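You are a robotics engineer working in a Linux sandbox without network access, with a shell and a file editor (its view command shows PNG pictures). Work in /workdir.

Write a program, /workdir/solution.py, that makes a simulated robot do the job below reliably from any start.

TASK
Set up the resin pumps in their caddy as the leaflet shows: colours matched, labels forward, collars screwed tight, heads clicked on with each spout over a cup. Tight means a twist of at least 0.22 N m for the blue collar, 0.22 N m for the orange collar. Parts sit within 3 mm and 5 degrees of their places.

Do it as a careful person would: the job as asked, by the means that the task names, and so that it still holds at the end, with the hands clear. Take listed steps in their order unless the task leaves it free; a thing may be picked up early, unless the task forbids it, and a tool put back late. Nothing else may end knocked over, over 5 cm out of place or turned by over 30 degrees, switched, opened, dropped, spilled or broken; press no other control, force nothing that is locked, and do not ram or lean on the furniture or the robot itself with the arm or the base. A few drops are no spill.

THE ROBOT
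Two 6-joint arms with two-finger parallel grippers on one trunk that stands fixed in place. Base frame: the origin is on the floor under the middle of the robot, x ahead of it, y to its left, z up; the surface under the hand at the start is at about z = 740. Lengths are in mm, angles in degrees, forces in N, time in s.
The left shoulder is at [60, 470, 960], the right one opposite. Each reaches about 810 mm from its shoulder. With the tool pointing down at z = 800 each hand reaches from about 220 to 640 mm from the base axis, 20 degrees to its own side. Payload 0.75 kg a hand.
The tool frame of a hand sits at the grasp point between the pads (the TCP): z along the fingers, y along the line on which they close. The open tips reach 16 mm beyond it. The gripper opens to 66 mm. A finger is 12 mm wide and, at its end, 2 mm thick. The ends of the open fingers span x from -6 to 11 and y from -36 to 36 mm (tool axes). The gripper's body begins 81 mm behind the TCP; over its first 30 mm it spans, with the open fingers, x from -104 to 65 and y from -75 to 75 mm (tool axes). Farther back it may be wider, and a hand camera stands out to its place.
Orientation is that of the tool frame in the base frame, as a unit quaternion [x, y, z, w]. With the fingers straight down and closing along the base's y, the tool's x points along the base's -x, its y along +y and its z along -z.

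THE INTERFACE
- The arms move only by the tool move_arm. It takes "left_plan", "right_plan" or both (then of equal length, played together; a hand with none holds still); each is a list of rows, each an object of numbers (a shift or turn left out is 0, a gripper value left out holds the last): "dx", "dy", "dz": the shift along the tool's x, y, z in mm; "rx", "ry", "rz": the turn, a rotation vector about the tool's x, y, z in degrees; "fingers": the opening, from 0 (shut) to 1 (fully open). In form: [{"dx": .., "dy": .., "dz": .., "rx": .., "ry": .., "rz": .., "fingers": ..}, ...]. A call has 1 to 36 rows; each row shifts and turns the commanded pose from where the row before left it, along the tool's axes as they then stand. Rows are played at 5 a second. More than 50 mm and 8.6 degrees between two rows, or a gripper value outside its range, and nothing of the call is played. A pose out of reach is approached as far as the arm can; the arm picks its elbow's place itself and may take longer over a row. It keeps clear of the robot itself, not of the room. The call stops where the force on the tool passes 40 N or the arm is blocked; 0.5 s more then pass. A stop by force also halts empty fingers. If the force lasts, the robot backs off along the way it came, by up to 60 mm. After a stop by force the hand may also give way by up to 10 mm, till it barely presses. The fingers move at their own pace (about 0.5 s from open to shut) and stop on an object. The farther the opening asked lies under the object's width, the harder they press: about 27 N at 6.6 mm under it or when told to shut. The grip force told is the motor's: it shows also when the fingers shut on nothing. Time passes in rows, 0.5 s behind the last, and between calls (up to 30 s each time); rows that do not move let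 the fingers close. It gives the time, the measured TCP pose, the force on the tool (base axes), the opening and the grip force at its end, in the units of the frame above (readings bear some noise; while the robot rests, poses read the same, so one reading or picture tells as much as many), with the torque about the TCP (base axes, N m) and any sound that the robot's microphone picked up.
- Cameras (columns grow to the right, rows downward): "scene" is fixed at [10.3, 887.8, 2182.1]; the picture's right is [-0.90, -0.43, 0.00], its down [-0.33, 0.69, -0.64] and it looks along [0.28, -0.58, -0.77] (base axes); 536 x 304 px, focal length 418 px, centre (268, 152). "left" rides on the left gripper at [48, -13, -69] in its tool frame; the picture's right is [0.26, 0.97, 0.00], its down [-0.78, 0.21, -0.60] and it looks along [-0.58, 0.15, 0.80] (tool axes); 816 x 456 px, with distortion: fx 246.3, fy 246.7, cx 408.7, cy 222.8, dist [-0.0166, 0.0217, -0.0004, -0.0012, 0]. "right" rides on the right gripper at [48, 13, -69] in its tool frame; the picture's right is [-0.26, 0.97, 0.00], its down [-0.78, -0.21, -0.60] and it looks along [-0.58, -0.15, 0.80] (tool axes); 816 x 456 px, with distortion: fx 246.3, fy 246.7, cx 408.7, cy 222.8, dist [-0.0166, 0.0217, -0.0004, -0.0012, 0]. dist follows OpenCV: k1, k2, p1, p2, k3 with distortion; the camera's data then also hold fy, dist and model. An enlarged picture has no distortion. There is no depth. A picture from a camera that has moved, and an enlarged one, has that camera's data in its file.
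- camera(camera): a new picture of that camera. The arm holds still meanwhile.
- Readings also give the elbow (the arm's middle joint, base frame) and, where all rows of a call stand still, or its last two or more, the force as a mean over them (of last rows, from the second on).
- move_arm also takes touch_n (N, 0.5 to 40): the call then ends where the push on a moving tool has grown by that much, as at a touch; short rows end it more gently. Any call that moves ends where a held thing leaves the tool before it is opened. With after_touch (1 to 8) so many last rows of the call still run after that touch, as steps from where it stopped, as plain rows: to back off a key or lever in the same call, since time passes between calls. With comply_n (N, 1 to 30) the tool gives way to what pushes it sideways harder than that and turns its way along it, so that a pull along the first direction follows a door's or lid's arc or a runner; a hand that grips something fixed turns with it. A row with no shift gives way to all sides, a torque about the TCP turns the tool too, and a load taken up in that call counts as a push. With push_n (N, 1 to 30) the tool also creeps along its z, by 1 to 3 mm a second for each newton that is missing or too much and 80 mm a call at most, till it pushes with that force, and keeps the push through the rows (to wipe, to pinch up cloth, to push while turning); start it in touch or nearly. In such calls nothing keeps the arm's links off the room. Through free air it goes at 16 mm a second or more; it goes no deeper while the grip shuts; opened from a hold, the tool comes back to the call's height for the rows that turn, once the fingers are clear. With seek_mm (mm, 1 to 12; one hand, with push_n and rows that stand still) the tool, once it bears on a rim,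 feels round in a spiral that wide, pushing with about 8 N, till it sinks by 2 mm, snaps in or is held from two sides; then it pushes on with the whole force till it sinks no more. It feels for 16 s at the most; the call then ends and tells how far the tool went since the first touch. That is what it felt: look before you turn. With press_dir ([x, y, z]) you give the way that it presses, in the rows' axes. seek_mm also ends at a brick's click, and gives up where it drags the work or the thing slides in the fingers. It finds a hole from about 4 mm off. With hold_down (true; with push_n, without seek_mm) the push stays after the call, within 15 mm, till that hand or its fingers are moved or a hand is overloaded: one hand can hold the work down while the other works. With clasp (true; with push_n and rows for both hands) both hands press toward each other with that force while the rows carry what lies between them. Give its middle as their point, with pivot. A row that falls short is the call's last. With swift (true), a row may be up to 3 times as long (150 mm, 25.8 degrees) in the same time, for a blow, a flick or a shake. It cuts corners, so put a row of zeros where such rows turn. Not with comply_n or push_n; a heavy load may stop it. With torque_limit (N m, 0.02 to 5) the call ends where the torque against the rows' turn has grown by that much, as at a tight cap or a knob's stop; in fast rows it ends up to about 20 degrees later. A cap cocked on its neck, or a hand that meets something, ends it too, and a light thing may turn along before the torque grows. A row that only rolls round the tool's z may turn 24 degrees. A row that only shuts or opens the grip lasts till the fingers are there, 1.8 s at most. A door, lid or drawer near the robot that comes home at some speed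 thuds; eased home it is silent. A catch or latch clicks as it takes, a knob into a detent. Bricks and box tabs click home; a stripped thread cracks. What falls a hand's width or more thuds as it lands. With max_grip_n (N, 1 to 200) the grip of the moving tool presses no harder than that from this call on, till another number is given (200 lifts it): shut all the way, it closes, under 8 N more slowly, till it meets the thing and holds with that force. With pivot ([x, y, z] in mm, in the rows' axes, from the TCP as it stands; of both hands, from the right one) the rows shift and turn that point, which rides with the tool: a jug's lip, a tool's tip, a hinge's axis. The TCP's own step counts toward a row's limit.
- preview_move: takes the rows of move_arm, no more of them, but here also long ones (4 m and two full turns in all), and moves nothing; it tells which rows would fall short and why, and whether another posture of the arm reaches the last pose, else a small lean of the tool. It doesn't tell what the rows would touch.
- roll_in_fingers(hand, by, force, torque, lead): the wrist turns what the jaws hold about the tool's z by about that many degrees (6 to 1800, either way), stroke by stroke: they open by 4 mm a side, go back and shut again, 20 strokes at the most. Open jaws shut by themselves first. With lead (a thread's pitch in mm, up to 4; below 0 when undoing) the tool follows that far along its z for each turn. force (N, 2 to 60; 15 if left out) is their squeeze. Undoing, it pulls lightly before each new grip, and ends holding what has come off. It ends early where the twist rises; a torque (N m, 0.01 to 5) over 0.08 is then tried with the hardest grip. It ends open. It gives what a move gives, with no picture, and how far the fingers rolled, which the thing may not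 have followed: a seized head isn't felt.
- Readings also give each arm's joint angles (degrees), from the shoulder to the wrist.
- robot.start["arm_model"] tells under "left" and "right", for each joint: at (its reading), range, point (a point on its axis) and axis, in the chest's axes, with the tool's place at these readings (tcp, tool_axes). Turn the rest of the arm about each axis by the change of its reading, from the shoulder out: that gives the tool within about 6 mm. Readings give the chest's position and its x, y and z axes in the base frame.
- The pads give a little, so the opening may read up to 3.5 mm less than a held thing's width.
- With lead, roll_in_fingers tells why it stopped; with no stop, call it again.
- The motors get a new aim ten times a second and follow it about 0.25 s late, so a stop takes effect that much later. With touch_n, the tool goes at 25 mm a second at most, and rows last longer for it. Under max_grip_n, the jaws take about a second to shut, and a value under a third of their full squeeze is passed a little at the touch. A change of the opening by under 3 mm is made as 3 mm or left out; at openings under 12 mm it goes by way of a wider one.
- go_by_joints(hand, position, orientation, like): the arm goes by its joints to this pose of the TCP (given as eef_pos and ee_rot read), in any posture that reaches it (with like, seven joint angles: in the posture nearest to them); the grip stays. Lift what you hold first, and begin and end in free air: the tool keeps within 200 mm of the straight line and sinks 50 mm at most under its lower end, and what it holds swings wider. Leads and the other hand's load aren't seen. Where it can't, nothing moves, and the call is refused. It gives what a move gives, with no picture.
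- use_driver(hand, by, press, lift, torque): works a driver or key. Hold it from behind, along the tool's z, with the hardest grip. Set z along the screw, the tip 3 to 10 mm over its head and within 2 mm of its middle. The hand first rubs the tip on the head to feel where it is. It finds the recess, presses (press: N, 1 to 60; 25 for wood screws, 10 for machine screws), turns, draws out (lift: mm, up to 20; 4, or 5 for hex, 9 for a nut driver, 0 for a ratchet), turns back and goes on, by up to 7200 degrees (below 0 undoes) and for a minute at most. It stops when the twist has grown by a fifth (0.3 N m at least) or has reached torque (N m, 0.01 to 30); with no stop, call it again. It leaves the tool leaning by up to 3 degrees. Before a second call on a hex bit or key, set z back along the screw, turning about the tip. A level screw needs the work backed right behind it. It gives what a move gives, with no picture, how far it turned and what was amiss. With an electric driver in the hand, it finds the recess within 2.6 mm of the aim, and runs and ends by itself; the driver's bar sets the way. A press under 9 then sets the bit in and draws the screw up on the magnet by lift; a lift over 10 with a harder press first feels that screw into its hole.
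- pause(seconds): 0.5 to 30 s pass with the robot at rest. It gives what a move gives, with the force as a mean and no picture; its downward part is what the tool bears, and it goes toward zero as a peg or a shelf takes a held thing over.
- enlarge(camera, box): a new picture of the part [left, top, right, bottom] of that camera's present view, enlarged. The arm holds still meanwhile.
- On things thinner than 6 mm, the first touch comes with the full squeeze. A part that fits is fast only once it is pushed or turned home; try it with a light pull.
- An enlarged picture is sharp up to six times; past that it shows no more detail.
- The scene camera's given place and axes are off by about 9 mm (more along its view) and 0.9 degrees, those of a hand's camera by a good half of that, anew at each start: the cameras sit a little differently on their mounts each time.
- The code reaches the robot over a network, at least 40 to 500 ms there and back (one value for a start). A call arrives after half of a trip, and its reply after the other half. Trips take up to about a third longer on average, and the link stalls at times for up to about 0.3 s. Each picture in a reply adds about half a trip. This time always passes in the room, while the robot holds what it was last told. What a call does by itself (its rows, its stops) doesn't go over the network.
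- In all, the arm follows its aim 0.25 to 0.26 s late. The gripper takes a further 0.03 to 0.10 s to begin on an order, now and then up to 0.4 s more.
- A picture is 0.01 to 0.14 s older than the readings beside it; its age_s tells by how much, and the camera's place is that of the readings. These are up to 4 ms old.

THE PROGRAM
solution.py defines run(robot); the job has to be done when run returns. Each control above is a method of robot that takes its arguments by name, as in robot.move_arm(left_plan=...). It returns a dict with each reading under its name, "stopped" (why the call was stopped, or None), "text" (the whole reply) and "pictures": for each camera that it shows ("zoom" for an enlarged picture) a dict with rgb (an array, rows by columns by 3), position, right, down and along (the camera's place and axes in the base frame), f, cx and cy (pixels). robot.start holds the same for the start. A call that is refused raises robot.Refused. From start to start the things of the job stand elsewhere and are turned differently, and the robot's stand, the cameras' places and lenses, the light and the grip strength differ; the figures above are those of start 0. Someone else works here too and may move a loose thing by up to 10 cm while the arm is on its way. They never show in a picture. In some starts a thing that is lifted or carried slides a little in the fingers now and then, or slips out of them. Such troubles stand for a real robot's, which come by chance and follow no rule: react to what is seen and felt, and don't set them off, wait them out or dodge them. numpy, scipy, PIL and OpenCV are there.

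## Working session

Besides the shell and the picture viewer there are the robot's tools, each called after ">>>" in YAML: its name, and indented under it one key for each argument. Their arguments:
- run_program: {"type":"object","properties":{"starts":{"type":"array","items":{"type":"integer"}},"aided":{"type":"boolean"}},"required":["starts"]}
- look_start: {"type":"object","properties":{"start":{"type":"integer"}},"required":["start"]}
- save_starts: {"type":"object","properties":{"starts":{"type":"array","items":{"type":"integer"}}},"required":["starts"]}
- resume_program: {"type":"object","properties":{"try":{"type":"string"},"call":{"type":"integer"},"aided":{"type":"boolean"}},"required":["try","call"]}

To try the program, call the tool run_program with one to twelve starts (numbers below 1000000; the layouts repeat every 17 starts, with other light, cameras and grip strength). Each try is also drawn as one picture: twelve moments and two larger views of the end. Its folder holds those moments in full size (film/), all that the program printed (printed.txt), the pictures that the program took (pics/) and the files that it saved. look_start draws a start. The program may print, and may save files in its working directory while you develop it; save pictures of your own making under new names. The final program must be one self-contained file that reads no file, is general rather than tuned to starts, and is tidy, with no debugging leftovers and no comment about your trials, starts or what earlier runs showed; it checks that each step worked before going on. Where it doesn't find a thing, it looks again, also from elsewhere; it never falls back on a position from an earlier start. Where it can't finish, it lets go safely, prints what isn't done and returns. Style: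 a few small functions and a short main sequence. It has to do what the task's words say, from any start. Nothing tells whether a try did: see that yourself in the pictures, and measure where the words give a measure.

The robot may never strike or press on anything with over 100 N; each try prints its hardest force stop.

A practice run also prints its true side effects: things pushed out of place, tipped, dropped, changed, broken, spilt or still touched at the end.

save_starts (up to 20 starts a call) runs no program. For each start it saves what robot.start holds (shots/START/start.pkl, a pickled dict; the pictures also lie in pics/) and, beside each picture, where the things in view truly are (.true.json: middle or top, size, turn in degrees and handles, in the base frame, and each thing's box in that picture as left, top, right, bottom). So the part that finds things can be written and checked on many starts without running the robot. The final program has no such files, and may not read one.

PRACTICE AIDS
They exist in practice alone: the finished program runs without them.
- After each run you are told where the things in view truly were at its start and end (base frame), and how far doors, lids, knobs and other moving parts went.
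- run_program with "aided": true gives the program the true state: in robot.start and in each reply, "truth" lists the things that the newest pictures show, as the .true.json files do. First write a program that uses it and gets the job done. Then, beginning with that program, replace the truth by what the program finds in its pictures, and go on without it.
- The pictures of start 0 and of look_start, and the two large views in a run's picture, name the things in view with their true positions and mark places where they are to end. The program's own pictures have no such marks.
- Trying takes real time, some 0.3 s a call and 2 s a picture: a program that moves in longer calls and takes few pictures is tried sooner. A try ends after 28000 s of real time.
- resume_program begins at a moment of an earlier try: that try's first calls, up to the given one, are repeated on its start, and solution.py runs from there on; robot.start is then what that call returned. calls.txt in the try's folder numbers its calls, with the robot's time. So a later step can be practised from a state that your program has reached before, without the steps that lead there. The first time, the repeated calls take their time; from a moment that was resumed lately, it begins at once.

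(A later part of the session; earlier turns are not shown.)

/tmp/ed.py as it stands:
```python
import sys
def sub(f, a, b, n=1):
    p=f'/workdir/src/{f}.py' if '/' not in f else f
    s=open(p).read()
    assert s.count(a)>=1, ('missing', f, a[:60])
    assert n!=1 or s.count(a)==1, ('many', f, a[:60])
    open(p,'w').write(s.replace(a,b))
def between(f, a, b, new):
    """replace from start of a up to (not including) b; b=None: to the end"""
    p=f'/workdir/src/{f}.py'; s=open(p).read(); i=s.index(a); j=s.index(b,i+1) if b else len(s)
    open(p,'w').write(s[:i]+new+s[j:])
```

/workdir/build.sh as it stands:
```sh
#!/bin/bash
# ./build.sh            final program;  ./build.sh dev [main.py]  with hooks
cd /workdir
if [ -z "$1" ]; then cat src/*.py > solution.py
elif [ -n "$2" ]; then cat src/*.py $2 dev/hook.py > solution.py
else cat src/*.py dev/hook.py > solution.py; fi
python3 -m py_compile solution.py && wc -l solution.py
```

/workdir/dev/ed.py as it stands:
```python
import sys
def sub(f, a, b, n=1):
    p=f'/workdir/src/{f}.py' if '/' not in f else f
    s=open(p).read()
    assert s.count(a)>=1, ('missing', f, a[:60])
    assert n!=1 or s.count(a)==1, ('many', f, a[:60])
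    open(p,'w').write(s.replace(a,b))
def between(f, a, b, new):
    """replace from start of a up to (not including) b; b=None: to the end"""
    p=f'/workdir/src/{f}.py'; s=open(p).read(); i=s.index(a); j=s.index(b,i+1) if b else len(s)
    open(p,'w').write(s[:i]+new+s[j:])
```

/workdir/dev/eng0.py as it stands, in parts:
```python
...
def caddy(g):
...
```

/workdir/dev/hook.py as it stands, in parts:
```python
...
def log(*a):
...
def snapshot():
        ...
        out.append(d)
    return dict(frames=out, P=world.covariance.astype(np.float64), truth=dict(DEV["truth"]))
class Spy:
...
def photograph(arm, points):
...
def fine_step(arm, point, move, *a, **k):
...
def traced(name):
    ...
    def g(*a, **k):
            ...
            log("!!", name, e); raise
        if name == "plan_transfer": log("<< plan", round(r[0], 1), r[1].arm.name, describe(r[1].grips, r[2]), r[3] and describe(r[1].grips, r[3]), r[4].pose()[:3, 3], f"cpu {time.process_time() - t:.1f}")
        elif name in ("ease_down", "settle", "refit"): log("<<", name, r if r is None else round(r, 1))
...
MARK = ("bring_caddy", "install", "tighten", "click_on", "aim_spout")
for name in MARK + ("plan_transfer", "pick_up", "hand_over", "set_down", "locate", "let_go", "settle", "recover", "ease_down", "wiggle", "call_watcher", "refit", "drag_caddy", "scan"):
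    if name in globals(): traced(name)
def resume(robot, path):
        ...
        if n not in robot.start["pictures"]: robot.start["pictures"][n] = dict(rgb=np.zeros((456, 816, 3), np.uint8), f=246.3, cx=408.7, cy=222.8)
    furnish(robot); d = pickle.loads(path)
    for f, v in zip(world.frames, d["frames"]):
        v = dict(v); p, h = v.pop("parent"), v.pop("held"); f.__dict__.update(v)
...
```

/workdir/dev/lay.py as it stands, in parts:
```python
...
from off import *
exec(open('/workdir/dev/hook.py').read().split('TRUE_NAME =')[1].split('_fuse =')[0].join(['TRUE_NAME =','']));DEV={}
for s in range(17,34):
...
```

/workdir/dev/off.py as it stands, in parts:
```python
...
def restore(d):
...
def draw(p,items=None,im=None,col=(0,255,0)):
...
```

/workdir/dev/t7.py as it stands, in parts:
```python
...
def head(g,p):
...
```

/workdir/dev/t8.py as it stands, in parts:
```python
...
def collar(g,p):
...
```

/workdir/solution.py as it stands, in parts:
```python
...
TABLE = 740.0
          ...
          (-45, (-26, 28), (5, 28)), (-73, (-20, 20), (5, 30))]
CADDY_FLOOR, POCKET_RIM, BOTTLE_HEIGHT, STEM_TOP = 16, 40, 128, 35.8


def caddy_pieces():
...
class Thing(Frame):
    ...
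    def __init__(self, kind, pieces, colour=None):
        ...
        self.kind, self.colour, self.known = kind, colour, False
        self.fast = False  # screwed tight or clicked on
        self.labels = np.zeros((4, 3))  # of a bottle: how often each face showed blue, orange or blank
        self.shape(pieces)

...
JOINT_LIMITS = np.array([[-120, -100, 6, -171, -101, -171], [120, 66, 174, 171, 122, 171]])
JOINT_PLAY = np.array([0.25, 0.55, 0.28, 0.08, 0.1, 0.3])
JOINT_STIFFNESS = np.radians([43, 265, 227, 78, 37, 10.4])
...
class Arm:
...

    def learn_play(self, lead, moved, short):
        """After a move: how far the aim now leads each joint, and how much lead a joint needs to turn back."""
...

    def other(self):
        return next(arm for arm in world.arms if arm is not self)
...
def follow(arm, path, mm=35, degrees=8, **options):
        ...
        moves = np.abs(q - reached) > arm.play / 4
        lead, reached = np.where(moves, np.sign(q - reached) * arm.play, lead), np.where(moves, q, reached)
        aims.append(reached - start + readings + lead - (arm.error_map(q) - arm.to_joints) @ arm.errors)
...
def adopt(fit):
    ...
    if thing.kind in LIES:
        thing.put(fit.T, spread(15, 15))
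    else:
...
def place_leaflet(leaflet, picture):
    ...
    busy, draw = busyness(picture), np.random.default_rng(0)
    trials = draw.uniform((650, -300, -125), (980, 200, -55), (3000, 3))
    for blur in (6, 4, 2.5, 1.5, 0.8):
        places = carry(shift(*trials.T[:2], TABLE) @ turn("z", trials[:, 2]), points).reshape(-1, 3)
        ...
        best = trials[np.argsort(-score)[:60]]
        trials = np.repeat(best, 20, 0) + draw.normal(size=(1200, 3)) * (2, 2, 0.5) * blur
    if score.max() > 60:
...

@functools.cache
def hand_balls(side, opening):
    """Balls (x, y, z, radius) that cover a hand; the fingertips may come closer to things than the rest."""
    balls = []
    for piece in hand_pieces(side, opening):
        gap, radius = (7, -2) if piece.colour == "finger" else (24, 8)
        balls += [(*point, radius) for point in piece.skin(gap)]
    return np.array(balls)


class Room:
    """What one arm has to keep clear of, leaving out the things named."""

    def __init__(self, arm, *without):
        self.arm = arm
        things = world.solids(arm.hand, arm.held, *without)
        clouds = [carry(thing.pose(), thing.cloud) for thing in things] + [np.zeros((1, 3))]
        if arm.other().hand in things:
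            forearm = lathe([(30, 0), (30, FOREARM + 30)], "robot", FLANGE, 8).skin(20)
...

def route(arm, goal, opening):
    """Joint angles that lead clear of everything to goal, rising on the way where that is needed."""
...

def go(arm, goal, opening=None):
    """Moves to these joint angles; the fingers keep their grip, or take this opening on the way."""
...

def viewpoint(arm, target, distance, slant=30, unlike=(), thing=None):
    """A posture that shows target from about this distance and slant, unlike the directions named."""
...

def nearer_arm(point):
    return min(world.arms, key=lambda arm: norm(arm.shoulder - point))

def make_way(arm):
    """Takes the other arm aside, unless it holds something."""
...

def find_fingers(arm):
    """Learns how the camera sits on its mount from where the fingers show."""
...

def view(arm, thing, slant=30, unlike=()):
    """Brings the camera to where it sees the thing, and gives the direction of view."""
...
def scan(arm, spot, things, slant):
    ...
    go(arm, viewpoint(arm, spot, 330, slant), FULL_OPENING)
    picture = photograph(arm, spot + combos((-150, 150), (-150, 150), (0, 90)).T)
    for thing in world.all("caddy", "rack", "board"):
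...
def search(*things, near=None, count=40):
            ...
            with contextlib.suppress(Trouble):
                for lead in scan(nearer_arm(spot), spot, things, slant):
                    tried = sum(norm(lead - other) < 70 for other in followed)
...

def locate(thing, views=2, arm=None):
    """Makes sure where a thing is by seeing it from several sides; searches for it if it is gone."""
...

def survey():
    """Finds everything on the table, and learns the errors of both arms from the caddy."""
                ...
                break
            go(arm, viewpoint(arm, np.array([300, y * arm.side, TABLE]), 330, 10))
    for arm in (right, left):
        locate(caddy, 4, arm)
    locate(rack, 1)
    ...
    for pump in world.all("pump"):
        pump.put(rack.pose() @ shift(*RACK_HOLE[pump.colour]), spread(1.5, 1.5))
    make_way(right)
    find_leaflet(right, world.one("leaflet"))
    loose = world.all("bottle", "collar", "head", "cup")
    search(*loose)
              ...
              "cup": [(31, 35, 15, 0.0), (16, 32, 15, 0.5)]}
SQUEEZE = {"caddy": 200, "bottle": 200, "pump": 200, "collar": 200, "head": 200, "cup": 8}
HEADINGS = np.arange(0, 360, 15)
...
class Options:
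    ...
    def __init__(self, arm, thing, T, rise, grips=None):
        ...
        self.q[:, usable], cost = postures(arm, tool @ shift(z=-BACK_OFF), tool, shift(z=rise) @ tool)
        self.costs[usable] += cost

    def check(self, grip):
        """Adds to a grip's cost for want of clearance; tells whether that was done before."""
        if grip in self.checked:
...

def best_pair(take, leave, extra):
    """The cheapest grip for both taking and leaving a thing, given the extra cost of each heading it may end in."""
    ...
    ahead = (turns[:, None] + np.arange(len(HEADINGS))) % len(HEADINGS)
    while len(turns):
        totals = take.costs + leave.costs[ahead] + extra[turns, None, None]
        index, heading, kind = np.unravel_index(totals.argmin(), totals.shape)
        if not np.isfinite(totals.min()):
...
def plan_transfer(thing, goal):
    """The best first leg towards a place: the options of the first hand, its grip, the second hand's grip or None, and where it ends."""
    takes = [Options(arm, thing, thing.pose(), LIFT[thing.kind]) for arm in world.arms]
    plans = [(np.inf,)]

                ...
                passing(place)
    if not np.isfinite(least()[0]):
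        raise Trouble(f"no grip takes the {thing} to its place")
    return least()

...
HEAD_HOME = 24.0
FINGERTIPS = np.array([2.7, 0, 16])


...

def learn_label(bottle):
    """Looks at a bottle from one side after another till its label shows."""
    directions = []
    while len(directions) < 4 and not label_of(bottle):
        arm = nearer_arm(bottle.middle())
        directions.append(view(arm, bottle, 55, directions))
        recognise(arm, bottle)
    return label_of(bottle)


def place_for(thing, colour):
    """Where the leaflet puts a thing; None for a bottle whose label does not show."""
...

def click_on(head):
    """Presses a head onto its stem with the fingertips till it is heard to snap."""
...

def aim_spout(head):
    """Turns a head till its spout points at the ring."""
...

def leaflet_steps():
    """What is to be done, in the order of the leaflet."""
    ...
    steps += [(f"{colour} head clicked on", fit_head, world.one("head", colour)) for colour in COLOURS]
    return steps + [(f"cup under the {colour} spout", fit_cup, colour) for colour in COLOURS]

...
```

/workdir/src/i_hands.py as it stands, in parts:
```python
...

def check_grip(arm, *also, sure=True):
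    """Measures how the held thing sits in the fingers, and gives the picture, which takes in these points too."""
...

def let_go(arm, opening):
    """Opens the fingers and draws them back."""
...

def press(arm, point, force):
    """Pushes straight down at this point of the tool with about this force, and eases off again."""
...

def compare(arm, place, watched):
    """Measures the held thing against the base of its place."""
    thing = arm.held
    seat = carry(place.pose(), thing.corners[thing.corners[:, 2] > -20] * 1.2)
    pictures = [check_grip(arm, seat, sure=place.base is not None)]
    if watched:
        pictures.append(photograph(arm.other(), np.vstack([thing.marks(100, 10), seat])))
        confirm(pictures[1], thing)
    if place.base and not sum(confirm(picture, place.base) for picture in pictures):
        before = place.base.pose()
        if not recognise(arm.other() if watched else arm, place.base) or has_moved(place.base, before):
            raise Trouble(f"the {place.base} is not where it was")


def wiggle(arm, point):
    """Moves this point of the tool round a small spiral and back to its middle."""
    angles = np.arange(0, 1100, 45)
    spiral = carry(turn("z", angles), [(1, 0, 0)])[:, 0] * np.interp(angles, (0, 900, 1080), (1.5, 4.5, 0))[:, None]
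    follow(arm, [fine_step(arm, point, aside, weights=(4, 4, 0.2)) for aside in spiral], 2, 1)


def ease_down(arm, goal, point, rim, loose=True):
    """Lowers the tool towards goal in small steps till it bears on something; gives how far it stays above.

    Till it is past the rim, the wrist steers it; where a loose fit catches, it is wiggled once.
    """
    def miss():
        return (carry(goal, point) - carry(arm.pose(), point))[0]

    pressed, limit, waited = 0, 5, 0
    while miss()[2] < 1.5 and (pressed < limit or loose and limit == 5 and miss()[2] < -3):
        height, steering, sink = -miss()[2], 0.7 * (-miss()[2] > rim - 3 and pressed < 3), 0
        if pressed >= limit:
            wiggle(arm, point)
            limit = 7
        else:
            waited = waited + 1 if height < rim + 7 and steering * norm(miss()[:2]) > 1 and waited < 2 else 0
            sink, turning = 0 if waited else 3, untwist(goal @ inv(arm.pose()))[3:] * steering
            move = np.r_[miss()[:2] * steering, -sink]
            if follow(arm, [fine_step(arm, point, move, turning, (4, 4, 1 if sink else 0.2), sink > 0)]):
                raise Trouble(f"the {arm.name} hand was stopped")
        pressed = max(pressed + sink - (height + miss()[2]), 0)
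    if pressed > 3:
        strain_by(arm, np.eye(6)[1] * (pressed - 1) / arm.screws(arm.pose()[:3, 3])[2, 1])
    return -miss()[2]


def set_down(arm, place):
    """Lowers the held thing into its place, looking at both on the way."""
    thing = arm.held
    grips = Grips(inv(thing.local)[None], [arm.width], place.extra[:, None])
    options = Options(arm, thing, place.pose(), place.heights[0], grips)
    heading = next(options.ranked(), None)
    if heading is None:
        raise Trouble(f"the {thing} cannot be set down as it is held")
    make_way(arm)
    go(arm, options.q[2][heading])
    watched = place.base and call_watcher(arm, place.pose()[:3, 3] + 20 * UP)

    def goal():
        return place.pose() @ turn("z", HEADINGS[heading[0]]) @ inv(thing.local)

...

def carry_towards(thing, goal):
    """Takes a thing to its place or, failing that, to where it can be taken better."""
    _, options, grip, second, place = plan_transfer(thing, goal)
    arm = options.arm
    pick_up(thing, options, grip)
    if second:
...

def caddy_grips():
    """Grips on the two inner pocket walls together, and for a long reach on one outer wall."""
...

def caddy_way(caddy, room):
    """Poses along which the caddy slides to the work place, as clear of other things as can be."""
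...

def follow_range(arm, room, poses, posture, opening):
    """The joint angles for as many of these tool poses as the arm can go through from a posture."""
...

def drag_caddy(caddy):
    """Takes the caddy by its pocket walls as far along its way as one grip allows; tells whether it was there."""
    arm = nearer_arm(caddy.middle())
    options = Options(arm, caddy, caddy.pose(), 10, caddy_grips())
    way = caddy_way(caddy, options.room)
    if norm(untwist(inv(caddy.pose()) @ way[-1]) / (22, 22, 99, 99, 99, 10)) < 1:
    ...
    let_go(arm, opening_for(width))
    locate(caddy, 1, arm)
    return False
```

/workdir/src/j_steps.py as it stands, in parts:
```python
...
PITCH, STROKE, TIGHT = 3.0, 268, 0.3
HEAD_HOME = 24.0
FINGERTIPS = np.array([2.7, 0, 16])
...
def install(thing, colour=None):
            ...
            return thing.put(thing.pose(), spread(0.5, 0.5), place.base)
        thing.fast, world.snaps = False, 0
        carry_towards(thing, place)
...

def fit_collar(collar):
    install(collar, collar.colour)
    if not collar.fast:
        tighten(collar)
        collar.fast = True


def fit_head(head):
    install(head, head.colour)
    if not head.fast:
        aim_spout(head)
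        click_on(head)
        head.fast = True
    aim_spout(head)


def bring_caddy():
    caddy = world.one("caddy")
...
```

View /workdir/v/a.png

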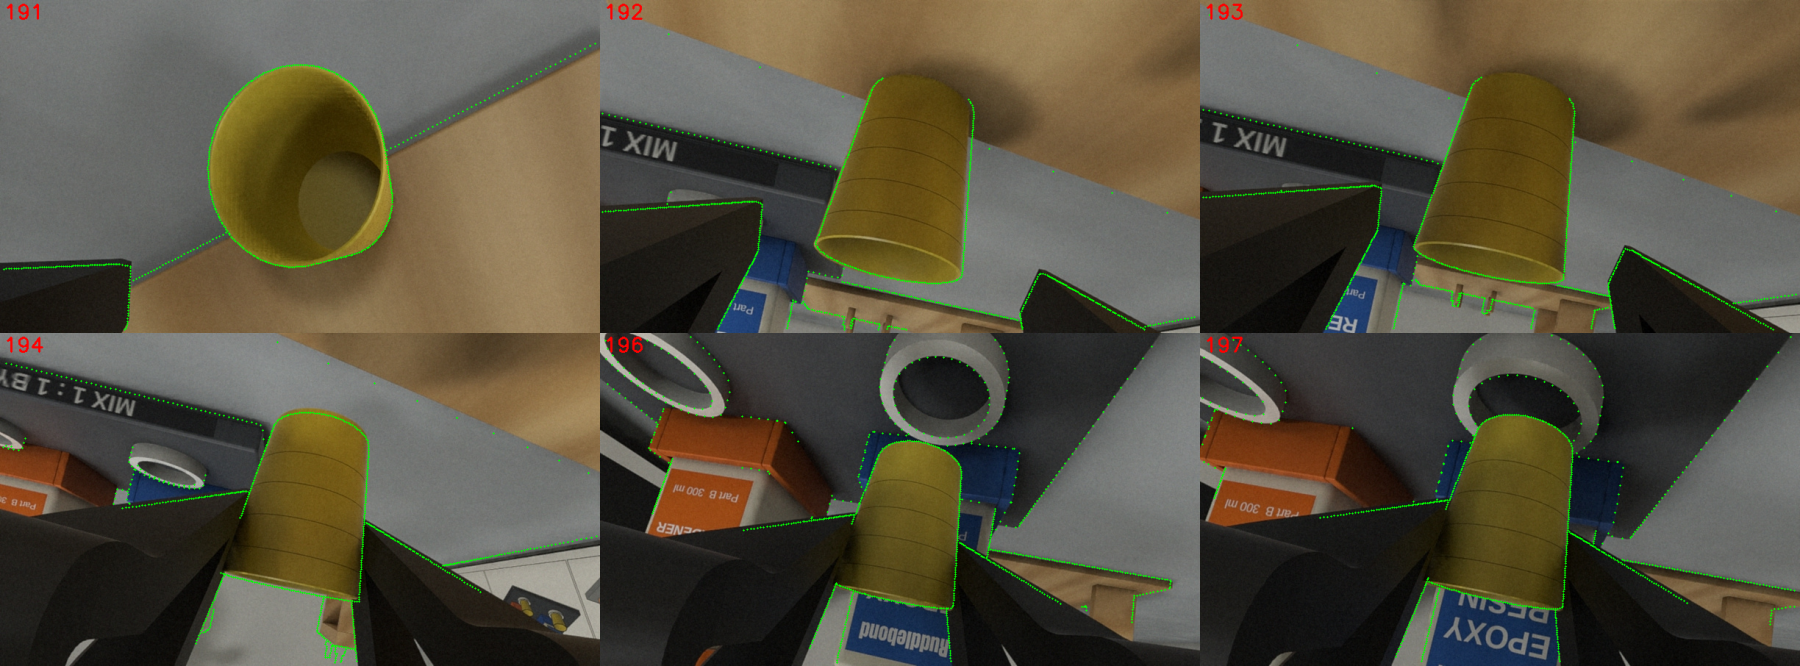

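```bash
cd /workdir/dev && cp -r ../src /tmp/src_025 && python3 - <<'E'
from ed import *
# ---- friction grows with the load on the shoulder
sub('c_arm','JOINT_PLAY = np.array([0.25, 0.55, 0.28, 0.08, 0.1, 0.3])','JOINT_PLAY = np.array([0.24, 0.65, 0.34, 0.08, 0.1, 0.25])')
between('c_arm','    def learn_play','    def other(self)','''    def friction(self):
        """How far the aim must lead each joint to move it; the shoulder needs more the more it bears."""
        load = self.to_joints[1, 12] * (1.2 if self.held and self.held.kind == "bottle" else 1)
        return self.play * (1, 0.25 + 0.85 * load, 1, 1, 1, 1)

    def learn_play(self, lead, moved, short):
        """After a move: how far the aim now leads each joint, and how much lead a joint needs to turn back."""
        turned = (lead * self.lead < -self.friction() ** 2 / 2) & (norm(moved) < 15)
        self.play = self.play + 0.15 * turned * np.clip(short * np.sign(lead), -0.4, 0.4)
        self.play = np.clip(self.play, 0.6 * JOINT_PLAY, 1.6 * JOINT_PLAY)
        self.lead = np.clip(np.where(np.abs(moved) > 0.15, 2 * lead, lead + short), -self.friction(), self.friction())

''')
sub('c_arm','np.sign(q - reached) * arm.play, lead)','np.sign(q - reached) * arm.friction(), lead)')
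sub('b_world','''        self.fast = False  # screwed tight or clicked on
''','''        self.fast = False  # screwed tight or clicked on
        self.seats = {}  # for each thing that it might have dropped into: its pose on that
''')
# ---- routes that keep a hanging bottle upright
between('f_plan','def route(','def go(','''def hanging(arm):
    """Whether the hand holds a bottle upright by its neck, so that it would swing if the hand tipped."""
    bottle = arm.held
    return bottle and bottle.kind == "bottle" and norm(carry(bottle.local, BOTTLE_WEIGHT)) > 45 and bottle.pose()[2, 2] > 0.8


def levelled(arm, path):
    """The path with the tool turned about its grasp point so that what it holds stays upright; None if it cannot be."""
    poses = arm.forward(path)
    for T in poses:
        T[:3, :3] = aligning(T[:3, :3] @ arm.held.local[:3, 2], UP)[:3, :3] @ T[:3, :3]
    level = arm.inverse(poses, np.sign(path[:, 4]))
    steps = np.abs(np.diff(np.vstack([path[0], level, path[-1]]), axis=0))
    return level if np.all(steps < 8) and np.all((level > JOINT_LIMITS[0]) & (level < JOINT_LIMITS[1])) else None


def route(arm, goal, opening):
    """Joint angles that lead clear of everything to goal, rising on the way where that is needed."""
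    start, room = arm.joints(), Room(arm)
    load = load_points(arm.held, arm.held and arm.held.local)
    raised = [np.array([0, -lift, 0.3 * lift, 0, 0, 0]) for lift in (0, 6, 14, 26, 42)]
    vias = sorted(([start + a, goal + b] for a in raised for b in raised),
                  key=lambda via: travel(via[0], start) + travel(via[1], goal))
    scatter = np.random.default_rng(0).normal(size=(150, 2, 6)) * (14, 14, 18, 25, 25, 25)
    vias += list(np.array([start, goal]) + raised[2] + scatter)

    def clearance(q):
        swung = arm.forward(q)[:, None, :3, 3] - np.outer((60, 95), UP)
        return np.minimum(room.clearance(q, opening, load, 25), room.gaps(swung, 30) if hanging(arm) else 25)

    ends = clearance(np.array([start, goal]))
    for level, margin, via in itertools.product((True, False)[not hanging(arm):], (22, 10), vias):
        path = joint_path(np.vstack([start, np.clip(via, *JOINT_LIMITS), goal]))
        path = levelled(arm, path) if level else path
        if path is not None:
            need = np.minimum(np.minimum(ends[0] + travel(path, start) - 4, ends[1] + travel(path, goal) - 4), margin)
            if all(np.all(clearance(path[k::5]) >= need[k::5]) for k in range(min(5, len(path)))):
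                return path
    raise Trouble(f"no clear way for the {arm.name} arm")


''')
sub('a_geometry','CADDY_FLOOR, POCKET_RIM, BOTTLE_HEIGHT, STEM_TOP = 16, 40, 128, 35.8\n','CADDY_FLOOR, POCKET_RIM, BOTTLE_HEIGHT, STEM_TOP = 16, 40, 128, 35.8\nBOTTLE_WEIGHT = (0, 0, 55)\n')
between('f_plan','def viewpoint(',None,'''def viewpoints(arm, target, distance, slant, unlike=(), thing=None):
    """Postures that show target from about this distance and slant, unlike the directions named: each (cost, posture) beats the last."""
    heading, tilt, roll, far = combos(range(0, 360, 20), (3, 18, 32, 46, 60, 72), range(0, 360, 30), (1, 1.3, 1.7, 2.3))
    sight = shift(*target) @ turn("z", heading) @ turn("y", 180 - tilt) @ turn("z", roll) @ shift(z=-distance * far)
    (q,), cost = postures(arm, sight @ turn("x", -22) @ inv(arm.camera.local))
    cost = cost / 2 + np.abs(tilt - slant) / 15 + (far - 1) * 3 + travel(q, arm.joints()) / 70
    for direction in unlike:
        cost += 4 * ramp(angle_between(sight[:, :3, 2], direction), 50, 0)
    idle = () if arm.other().held else (arm.other().hand,)
    room, load = Room(arm, *idle), load_points(arm.held, arm.held and arm.held.local)
    marks = thing.marks(30) if thing else np.array([target])
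    others, least = posed(world.solids(thing, arm.held, arm.hand, *idle)), np.inf
    for k in np.argsort(cost):
        if cost[k] < least and room.clearance(q[k], FULL_OPENING, load) > 25:
            eye = sight[k, :3, 3]
            hidden = np.mean(cast(eye, unit(marks - eye), others)[0] < norm(marks - eye, axis=1) - 8)
            if cost[k] + 6 * hidden < least:
                least = cost[k] + 6 * hidden
                yield least, q[k]


''')
# ---- looking
sub('g_look','''def find_fingers(arm):''','''def look(arms, target, *wishes):
    """Brings the camera that is best placed to look at a target, the first arm's if it is about as good; gives that arm."""
    choices = [(cost + 2.5 * rank, q, arm) for rank, arm in enumerate(arms) for cost, q in viewpoints(arm, target, *wishes)]
    if not choices:
        raise Trouble("no camera can get a view")
    _, q, arm = min(choices, key=lambda choice: choice[0])
    make_way(arm)
    go(arm, q, FULL_OPENING)
    return arm


def find_fingers(arm):''')
between('g_look','def nearer_arm','def make_way','''def by_nearness(point):
    return sorted(world.arms, key=lambda arm: norm(arm.shoulder - point))


''')
between('g_look','def view(','    picture = photograph(arm, spot + combos((-150, 150)','''def view(thing, slant, directions, arms=None):
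    """Looks at a thing from another direction than those listed and adds it to them; tells whether it was found."""
    arm = look(arms or by_nearness(thing.middle()), thing.middle(), 130 + thing.radius, slant, directions, thing)
    directions.append(thing.middle() - arm.camera.pose()[:3, 3])
    return recognise(arm, thing)


def scan(spot, things, slant):
    """Looks over the table round a spot for these things; gives places where their colours show unexplained."""
    arm = look(by_nearness(spot), spot, 330, slant)
''')
sub('g_look','scan(nearer_arm(spot), spot, things, slant)','scan(spot, things, slant)')
between('g_look','def locate(','def survey','''def sight(thing, views, arms):
    """Looks at a thing till it has been seen from so many sides; tells whether it was seen at all."""
    directions, found = [], 0
    for slant in (15, 45, 35, 25, 50)[:views + 2]:
        found += found < views and view(thing, slant, directions, arms)
    return found > 0


def locate(thing, views=2, arms=None):
    """Makes sure where a thing is; if it is gone, looks where it may have dropped into, and then everywhere."""
    if thing.known and sight(thing, views, arms):
        return
    if thing.fast:
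        raise Trouble(f"cannot make out the {thing}")
    last = thing.middle() if thing.middle()[2] > TABLE else None
    for base, local in thing.seats.items():
        thing.put(base.pose() @ local, spread(3, 3), base)
        if sight(thing, views, arms):
            return
    for _ in range(3):
        thing.known = False
        search(thing, near=last)
        if sight(thing, views, arms):
            return
    thing.known = False
    raise Trouble(f"cannot make out the {thing}")


def find_leaflet(leaflet):
    for y in (-100, 0, -200):
        if not leaflet.known:
            spot = np.array([740, y, TABLE + 60])
            arm = look(world.arms[::-1], spot, 470, 55, [(0.3, 1, -0.7), (0.3, -1, -0.7)])
            place_leaflet(leaflet, photograph(arm, spot + combos((-150, 300), (-400, 400), (-60, 260)).T))


''')
sub('g_look','go(arm, viewpoint(arm, np.array([300, y * arm.side, TABLE]), 330, 10))','look([arm], np.array([300, y * arm.side, TABLE]), 330, 10)')
sub('g_look','locate(caddy, 4, arm)','locate(caddy, 4, [arm])')
sub('g_look','''        pump.put(rack.pose() @ shift(*RACK_HOLE[pump.colour]), spread(1.5, 1.5))
    make_way(right)
    find_leaflet(right, world.one("leaflet"))
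''','''        pump.seats[rack] = shift(*RACK_HOLE[pump.colour])
        pump.put(rack.pose() @ pump.seats[rack], spread(1.5, 1.5))
    find_leaflet(world.one("leaflet"))
''')
sub('e_find','''    trials = draw.uniform((650, -300, -125), (980, 200, -55), (3000, 3))
''','''    bounds = (650, -300, -125), (980, 200, -55)
    trials = draw.uniform(*bounds, (3000, 3))
''')
sub('e_find','trials = np.repeat(best, 20, 0) + draw.normal(size=(1200, 3)) * (2, 2, 0.5) * blur','trials = np.clip(np.repeat(best, 20, 0) + draw.normal(size=(1200, 3)) * (2, 2, 0.5) * blur, *bounds)')
sub('e_find','thing.put(fit.T, spread(15, 15))','thing.put(fit.T, spread(15, 15), thing.parent if thing.parent in world.arms else None)')
between('j_steps','def learn_label','def place_for','''def learn_label(bottle):
    """Looks at a bottle from one side after another till its label shows."""
    directions = []
    while len(directions) < 4 and not label_of(bottle):
        view(bottle, 55, directions)
    return label_of(bottle)


''')
# ---- grips
sub('h_grip','"head": 200, "cup": 8}','"head": 200, "cup": 6}')
sub('h_grip','''        self.costs[usable] += cost
''','''        self.costs[usable] += cost
        if thing.kind == "bottle":
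            self.costs[usable] += 6 * ramp(norm((tool[:, :3, 3] - carry(T, BOTTLE_WEIGHT))[:, :2], axis=1), 15, 55)
''')
sub('h_grip','''    while len(turns):
        totals = take.costs + leave.costs[ahead] + extra[turns, None, None]
''','''    extra = extra[turns, None, None] + detour(take.q[2], leave.q[2][ahead])
    while len(turns):
        totals = take.costs + leave.costs[ahead] + extra
''')
sub('h_grip','def best_pair(','''def detour(a, b):
    """What it costs to carry something from one posture to another, more so if the wrist bends over."""
    return np.nan_to_num(ramp(travel(a, b), 90, 270) + 2.5 * (a[..., 4] * b[..., 4] < 0))


def best_pair(''')
# ---- hands
between('i_hands','def check_grip','def let_go','''def check_grip(arm, *also):
    """Measures how the held thing sits in the fingers; gives whether it showed, and the picture, which takes in these points too."""
    thing = arm.held
    if not still_holds(arm):
        raise Trouble(f"the {thing} has slipped out of the fingers")
    thing.loosen(spread(1.5, 2))
    picture = photograph(arm, np.vstack([thing.marks(100, 15), *also]))
    return confirm(picture, thing) or refit(picture, thing), picture


''')
between('i_hands','def press(','def wiggle','''def compare(arm, place, watched):
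    """Measures the held thing against the base of its place."""
    thing = arm.held
    seat = carry(place.pose(), thing.corners[thing.corners[:, 2] > -20] * 1.2)
    seen, *pictures = check_grip(arm, seat)
    if watched:
        pictures.append(photograph(arm.other(), np.vstack([thing.marks(100, 10 if seen else 40), seat])))
        seen = confirm(pictures[1], thing) or seen or refit(pictures[1], thing)
    if place.base and not seen:
        raise Trouble(f"the {thing} does not show in the fingers")
    if place.base and not sum(confirm(picture, place.base) for picture in pictures):
        before = place.base.pose()
        if not recognise(arm.other() if watched else arm, place.base) or has_moved(place.base, before):
            raise Trouble(f"the {place.base} is not where it was")


def call_watcher(arm, spot):
    """Brings the other hand's camera to look at a spot from the side; tells whether it could."""
    with contextlib.suppress(Trouble):
        return bool(look([arm.other()], spot, 160, 65, [spot - arm.camera.pose()[:3, 3]], arm.held))


''')
between('i_hands','def ease_down','def carry_towards','''def ease_down(arm, goal, point, rim, loose=True):
    """Lowers the tool towards goal in small steps till it bears on something; gives how far it stays above.

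    Till it is past the rim, the wrist steers it; where a loose fit catches, it is wiggled once.
    """
    def miss():
        return (carry(goal, point) - carry(arm.pose(), point))[0]

    reach = -arm.screws(arm.pose()[:3, 3])[2, 1]
    pressed, waited, wiggles = 0, 0, int(loose)
    while miss()[2] < 1.5:
        height, steering, sink = -miss()[2], 0.7 * (-miss()[2] > rim - 3 and pressed < 3), 0
        if pressed < 0.66 * reach + 2 * (wiggles < loose) + 8 * (height > rim + 5):
            waited = waited + 1 if height < rim + 7 and steering * norm(miss()[:2]) > 1 and waited < 2 else 0
            sink, turning = 0 if waited else 3, untwist(goal @ inv(arm.pose()))[3:] * steering
            move = np.r_[miss()[:2] * steering, -sink]
            if follow(arm, [fine_step(arm, point, move, turning, (4, 4, 1 if sink else 0.2), sink > 0)]):
                raise Trouble(f"the {arm.name} hand was stopped")
        elif wiggles and height > 3:
            wiggle(arm, point)
            wiggles -= 1
        else:
            break
        sunk = height + miss()[2]
        pressed = 0 if sunk > 2.5 else max(pressed + sink - sunk, 0)
    if pressed > 3:
        strain_by(arm, np.eye(6)[1] * (1 - pressed) / reach)
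    return -miss()[2]


def bring_over(arm, place):
    """Carries the held thing to above its place, anew if it swings in the fingers; gives the turn in which it will sit."""
    thing = arm.held
    for _ in range(3):
        grips = Grips(inv(thing.local)[None], [arm.width], place.extra[:, None])
        options = Options(arm, thing, place.pose(), place.heights[0], grips)
        options.costs += detour(arm.joints(), options.q[2])
        heading = next(options.ranked(), None)
        if heading is None:
            raise Trouble(f"the {thing} cannot be set down as it is held")
        make_way(arm)
        go(arm, options.q[2][heading])
        check_grip(arm)
        if angle_between(thing.pose()[:3, 2], place.pose()[:3, 2]) < 8:
            break
    return turn("z", HEADINGS[heading[0]])


def set_down(arm, place):
    """Lowers the held thing into its place, looking at both on the way."""
    thing, heading = arm.held, bring_over(arm, place)
    watched = place.base and call_watcher(arm, place.pose()[:3, 3] + 20 * UP)
    if place.base:
        thing.seats[place.base] = place.local

    def goal():
        return place.pose() @ heading @ inv(thing.local)

    for heights in (place.heights, place.heights[-1:], place.heights[-1:]):
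        for height in heights:
            compare(arm, place, watched)
            settle(arm, shift(z=height) @ goal(), 2.5, carry(thing.local, -height * UP), tries=2, blocked=8)
        compare(arm, place, watched)
        above = ease_down(arm, goal(), thing.local[:3, 3], height - 10)
        if above < 4 or not place.base:
            thing.put(likeness(thing, place.pose() @ heading, thing.pose()), spread(2, 3), place.base)
            return make_way(arm)
        slide(arm, shift(z=height - above) @ arm.pose())
    raise Trouble(f"the {thing} does not go into its place")


def draw_out(thing):
    """Drags a thing that no grip takes out into the open, with the closed fingertips on its top."""
    top = shift(*thing.middle()[:2], thing.marks(300)[:, 2].max() - 3)
    lean, roll = combos(range(0, 51, 10), range(0, 360, 30))
    tips = Grips(turn("y", 180 + lean) @ turn("z", roll) @ shift(*-FINGERTIPS), 0 * lean, lean / 20)
    options = Options(by_nearness(thing.middle())[0], thing, top, 10, tips)
    arm, room, choices = options.arm, options.room, []
    drags = turn("z", HEADINGS)[:, None] @ shift(np.arange(10, 71, 10)) @ turn("z", -HEADINGS)[:, None]
    free = room.tree.query(carry(drags, thing.marks(60)))[0].min(2).sum(1) + room.tree.query(carry(drags[:, -1], top[:3, 3] + 70 * UP))[0][:, 0] * 3
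    for grip, way in itertools.product(itertools.islice(options.ranked(), 25), range(len(HEADINGS))):
        path = follow_range(arm, room, drags[way] @ top @ tips.poses[grip], options.q[1][grip], 0)
        if len(path) == len(drags[way]) and in_work_area(carry(drags[way, -1], top[:3, 3]) - (60, 0, 0)):
            choices.append((options.costs[grip] + 2 * strain(path[-1]) - free[way] / 50, grip, way))
    if not choices:
        raise Trouble(f"no grip takes the {thing}")
    _, grip, way = min(choices)
    pose = inv(thing.pose()) @ top @ tips.poses[grip]
    approach(arm, thing, pose, 0, options.q[0][grip])
    settle(arm, shift(z=9) @ thing.pose() @ pose, 2, tries=3)
    ease_down(arm, shift(z=-7) @ thing.pose() @ pose, FINGERTIPS, 8, loose=False)
    slide(arm, drags[way, -1] @ arm.pose(), 8)
    thing.put(drags[way, -1] @ thing.pose(), spread(8, 12))
    slide(arm, shift(z=BACK_OFF) @ arm.pose())


''')
sub('i_hands','''    _, options, grip, second, place = plan_transfer(thing, goal)
    arm = options.arm
''','''    cost, options, grip, second, place = plan_transfer(thing, goal)
    if not np.isfinite(cost):
        return draw_out(thing)
    arm = options.arm
''')
sub('h_grip','plans = [(np.inf,)]','plans = [(np.inf, None, None, None, None)]')
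sub('h_grip','''    if not np.isfinite(least()[0]):
        raise Trouble(f"no grip takes the {thing} to its place")
''','')
sub('h_grip','''    """The best first leg towards a place: the options of the first hand, its grip, the second hand's grip or None, and where it ends."""''','''    """The best first leg towards a place: its cost, the first hand's options and grip, the second hand's grip or None, and its end."""''')
sub('j_steps','FINGERTIPS = np.array([2.7, 0, 16])\n','')
sub('a_geometry','CADDY_FLOOR, POCKET_RIM,','FINGERTIPS = np.array([2.7, 0, 16])\nCADDY_FLOOR, POCKET_RIM,')
# follow_range moves to planning
s=open('../src/i_hands.py').read();i=s.index('def follow_range');j=s.index('def drag_caddy');f=s[i:j];open('../src/i_hands.py','w').write(s[:i]+s[j:])
sub('f_plan','def go(arm',f+'def go(arm')
between('i_hands','def caddy_grips','def caddy_way','''@functools.cache
def caddy_grips(caddy):
    """Grips on the two inner pocket walls together, and for a long reach on one outer wall."""
    y, flip, lean, side = combos((12, 20, 28, 36, 44), (90, -90), range(-40, 41, 10), (-14, -7, 0, 7, 14))
    tips = turn("y", 180 + lean) @ turn("x", side) @ shift(z=-13)
    both = shift(0, y, 25 + np.abs(side) / 3) @ turn("z", flip) @ tips
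    one = [shift(x, y, 26) @ turn("z", flip) @ tips for x in (-86, 86)]
    cost = np.abs(side) / 5 + np.abs(lean) / 40
    grips = Grips(np.vstack([both] + one), np.repeat([52.5, 4.8, 4.8], len(y)), np.r_[cost, cost + 9, cost + 9], [0])
    hands = {width: hand_pieces(1, opening_for(width))[5:] for width in set(grips.widths)}
    cross_walls = caddy.cloud[np.abs(caddy.cloud[:, 1] - POCKET["blue"][1]) > 28]
    for kind, width in enumerate(grips.widths):
        gap = -depth_inside(hands[width], carry(inv(grips.poses[0, kind]), cross_walls))
        grips.costs[0, kind] += 2 * ramp(gap, 14, 5) if gap > 5 else np.inf
    return grips


''')
sub('i_hands','''    arm = nearer_arm(caddy.middle())
    options = Options(arm, caddy, caddy.pose(), 10, caddy_grips())
''','''    arm = by_nearness(caddy.middle())[0]
    locate(caddy, 1, [arm])
    options = Options(arm, caddy, caddy.pose(), 10, caddy_grips(caddy))
''')
sub('i_hands','''    locate(caddy, 1, arm)
    return False''','''    return False''')
between('j_steps','def click_on','def aim_spout','''def press_till_snap(arm):
    """Pushes straight down with the fingertips, harder and harder and rocking them in between, till something snaps."""
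    per_newton, force = -np.degrees(arm.screws(carry(arm.pose(), FINGERTIPS)[0])[2]) / 1000 / JOINT_STIFFNESS, 0
    for more in (20, 5, 5):
        if not world.snaps:
            if strain_by(arm, more * per_newton)["stopped"]:
                return
            force += more
        if not world.snaps and wiggle(arm, FINGERTIPS):
            return
    strain_by(arm, -force * per_newton)


def click_on(head):
    """Presses a head onto its stem till it is heard to snap."""
    arm, _, grip, _, posture = from_above(head, shift(z=25) @ turn("y", 180) @ shift(*-FINGERTIPS), 0)
    approach(arm, head, grip, 15, posture)
    upright = aligning(head.pose()[:3, 2], UP)
    goal = shift(*carry(head.pose(), 25 * UP)[0]) @ upright @ shift(*-carry(head.pose(), 25 * UP)[0]) @ head.pose() @ grip
    settle(arm, goal @ shift(z=-6), 2, tries=3)
    ease_down(arm, goal @ shift(z=3), FINGERTIPS, 5, loose=False)
    press_till_snap(arm)
    slide(arm, arm.pose() @ shift(z=-BACK_OFF))
    head.loosen(spread(1, 4))
    if not world.snaps:
        raise Trouble(f"the {head} does not click")


''')
sub('i_hands','''    """Moves this point of the tool round a small spiral and back to its middle."""''','''    """Moves this point of the tool round a small spiral and back to its middle; gives why it stopped, if it did."""''')
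sub('i_hands','    follow(arm, [fine_step(arm, point, aside,','    return follow(arm, [fine_step(arm, point, aside,')
sub('z_main','''    return steps + [(f"cup under the {colour} spout", fit_cup, colour) for colour in COLOURS]''','''    return steps + [(f"cup under the {colour} spout", fit_cup, colour) for colour in COLOURS] + [("last look", look_over)]''')
sub('z_main','def leaflet_steps','''def look_over():
    """Sees that the later steps have left spouts and cups as they should be."""
    for colour in COLOURS:
        fit_head(world.one("head", colour))
    for colour in COLOURS:
        fit_cup(colour)


def leaflet_steps''')
sub('/workdir/dev/hook.py','''if name == "plan_transfer": log(''','''if name == "plan_transfer" and r[1] is None: log("<< plan none")
        elif name == "plan_transfer": log(''')
sub('/workdir/dev/hook.py','"drag_caddy", "scan")','"drag_caddy", "scan", "draw_out")')
sub('/workdir/dev/hook.py','''    furnish(robot); d = pickle.loads(path)''','''    furnish(robot); d = pickle.loads(path)
    for p in world.all("pump"): p.seats[world.one("rack")] = shift(*RACK_HOLE[p.colour])''')
E
grep -n "nearer_arm\|viewpoint(\|sure=" ../src/*.py; cd .. && ./build.sh dev && python3 -m pyflakes solution.py 2>/dev/null | head
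```

```text
2330 solution.py
```

```bash
cd /workdir/dev && python3 - <<'E'
from ed import *
sub('j_steps','''    upright = aligning(head.pose()[:3, 2], UP)
    goal = shift(*carry(head.pose(), 25 * UP)[0]) @ upright @ shift(*-carry(head.pose(), 25 * UP)[0]) @ head.pose() @ grip
''','''    goal = shift(*carry(head.pose(), HEAD_TOP * UP)[0]) @ turn("z", yaw_of(arm.pose())) @ turn("x", 180) @ shift(*-FINGERTIPS)
''')
sub('j_steps','shift(z=25) @ turn("y", 180) @ shift(*-FINGERTIPS), 0)','shift(z=HEAD_TOP) @ turn("y", 180) @ shift(*-FINGERTIPS), 0)')
sub('j_steps','HEAD_HOME = 24.0','HEAD_HOME, HEAD_TOP = 24.0, 25.0')
between('j_steps','def fit_collar','def bring_caddy','''def fit_collar(collar):
    install(collar, collar.colour)
    tighten(collar)
    collar.fast = True


def fit_head(head):
    if not head.fast:
        install(head, head.colour)
        aim_spout(head)
        click_on(head)
        head.fast = True
    aim_spout(head)


''')
sub('j_steps','thing.fast, world.snaps = False, 0','world.snaps = 0')
E
cd .. && ./build.sh dev && cat > dev/w13.py <<'E'
from off import *
def load(run,call):
    d=pickle.load(open(f'/workdir/runs/{run}/s{int(call):03d}.pkl','rb'));restore(d);world.one('rack').shape(rack_pieces())
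    for a in world.arms: a.hand.shape(hand_pieces(a.side,a.opening))
t=time.time();g=caddy_grips(world.one('caddy'));print(np.isfinite(g.costs).sum(),g.costs.size,time.time()-t)
class Stop(Exception): pass
def approach(arm,thing,pose,*a):
    f=sys._getframe(1).f_locals;print('way',f['way']*15,(thing.pose()@pose)[:3,2:].T.round(2),sorted(f['choices'])[:3],len(f['choices']));raise Stop
for run,call,colour in(('017_start7',386,'blue'),('025_start5',418,'orange')):
    load(run,call);t=time.time()
    try: draw_out(world.one('collar',colour))
    except Stop: print(time.time()-t)
E
cd dev; python3 w13.py | sed 's/np.float64//g; s/np.int64//g'
```

```text
2328 solution.py
606 1350 0.8259932994842529Traceback (most recent call last):
  File "/workdir/dev/w13.py", line 11, in <module>
    try: draw_out(world.one('collar',colour))
         ~~~~~~~~^^^^^^^^^^^^^^^^^^^^^^^^^^^^
  File "/workdir/src/i_hands.py", line 200, in draw_out
    approach(arm, thing, pose, 0, options.q[0][grip])
    ~~~~~~~~^^^^^^^^^^^^^^^^^^^^^^^^^^^^^^^^^^^^^^^^^
  File "/workdir/src/i_hands.py", line 12, in approach
    go(arm, posture, opening)
    ~~^^^^^^^^^^^^^^^^^^^^^^^
  File "/workdir/src/f_plan.py", line 133, in go
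    stopped = follow(arm, path, *((28, 6.5) if arm.held else (40, 8.2)), opening=opening)
  File "/workdir/src/c_arm.py", line 179, in follow
    stopped = play(arm, aims, mm, degrees, **options)["stopped"]
              ~~~~^^^^^^^^^^^^^^^^^^^^^^^^^^^^^^^^^^^
  File "/workdir/src/c_arm.py", line 164, in play
    reply = command("move_arm", **{arm.name + "_plan": rows[first:first + 36]}, **options)
  File "/workdir/src/c_arm.py", line 139, in command
    reply = getattr(world.robot, name)(**arguments)
            ~~~~~~~^^^^^^^^^^^^^^^^^^^
AttributeError: 'Fake' object has no attribute 'move_arm'
```

```bash
cd /workdir/dev && sed -i 's/^for run,call,colour in/import off; off.approach=approach\nfor run,call,colour in/' w13.py && python3 w13.py | sed 's/np.float64//g; s/np.int64//g'
```

```text
606 1350 0.8786859512329102
way 120 [[   0.5   -0.5   -0.8]
 [ 613.5 -249.   775.6]] [((-0.04856711821783577), ((9), (56)), 8), ((0.0884043268252599), ((9), (55)), 8), ((0.28564099928079845), ((9), (55)), 9)] 13
0.8230102062225342
way 270 [[   0.3    0.6   -0.8]
 [ 596.6 -459.2  778. ]] [((-4.497634910181358), ((16), (53)), 18), ((-4.44152299992691), ((16), (53)), 17), ((-4.408791866414949), ((17), (41)), 17)] 240
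1.2297523021697998
```

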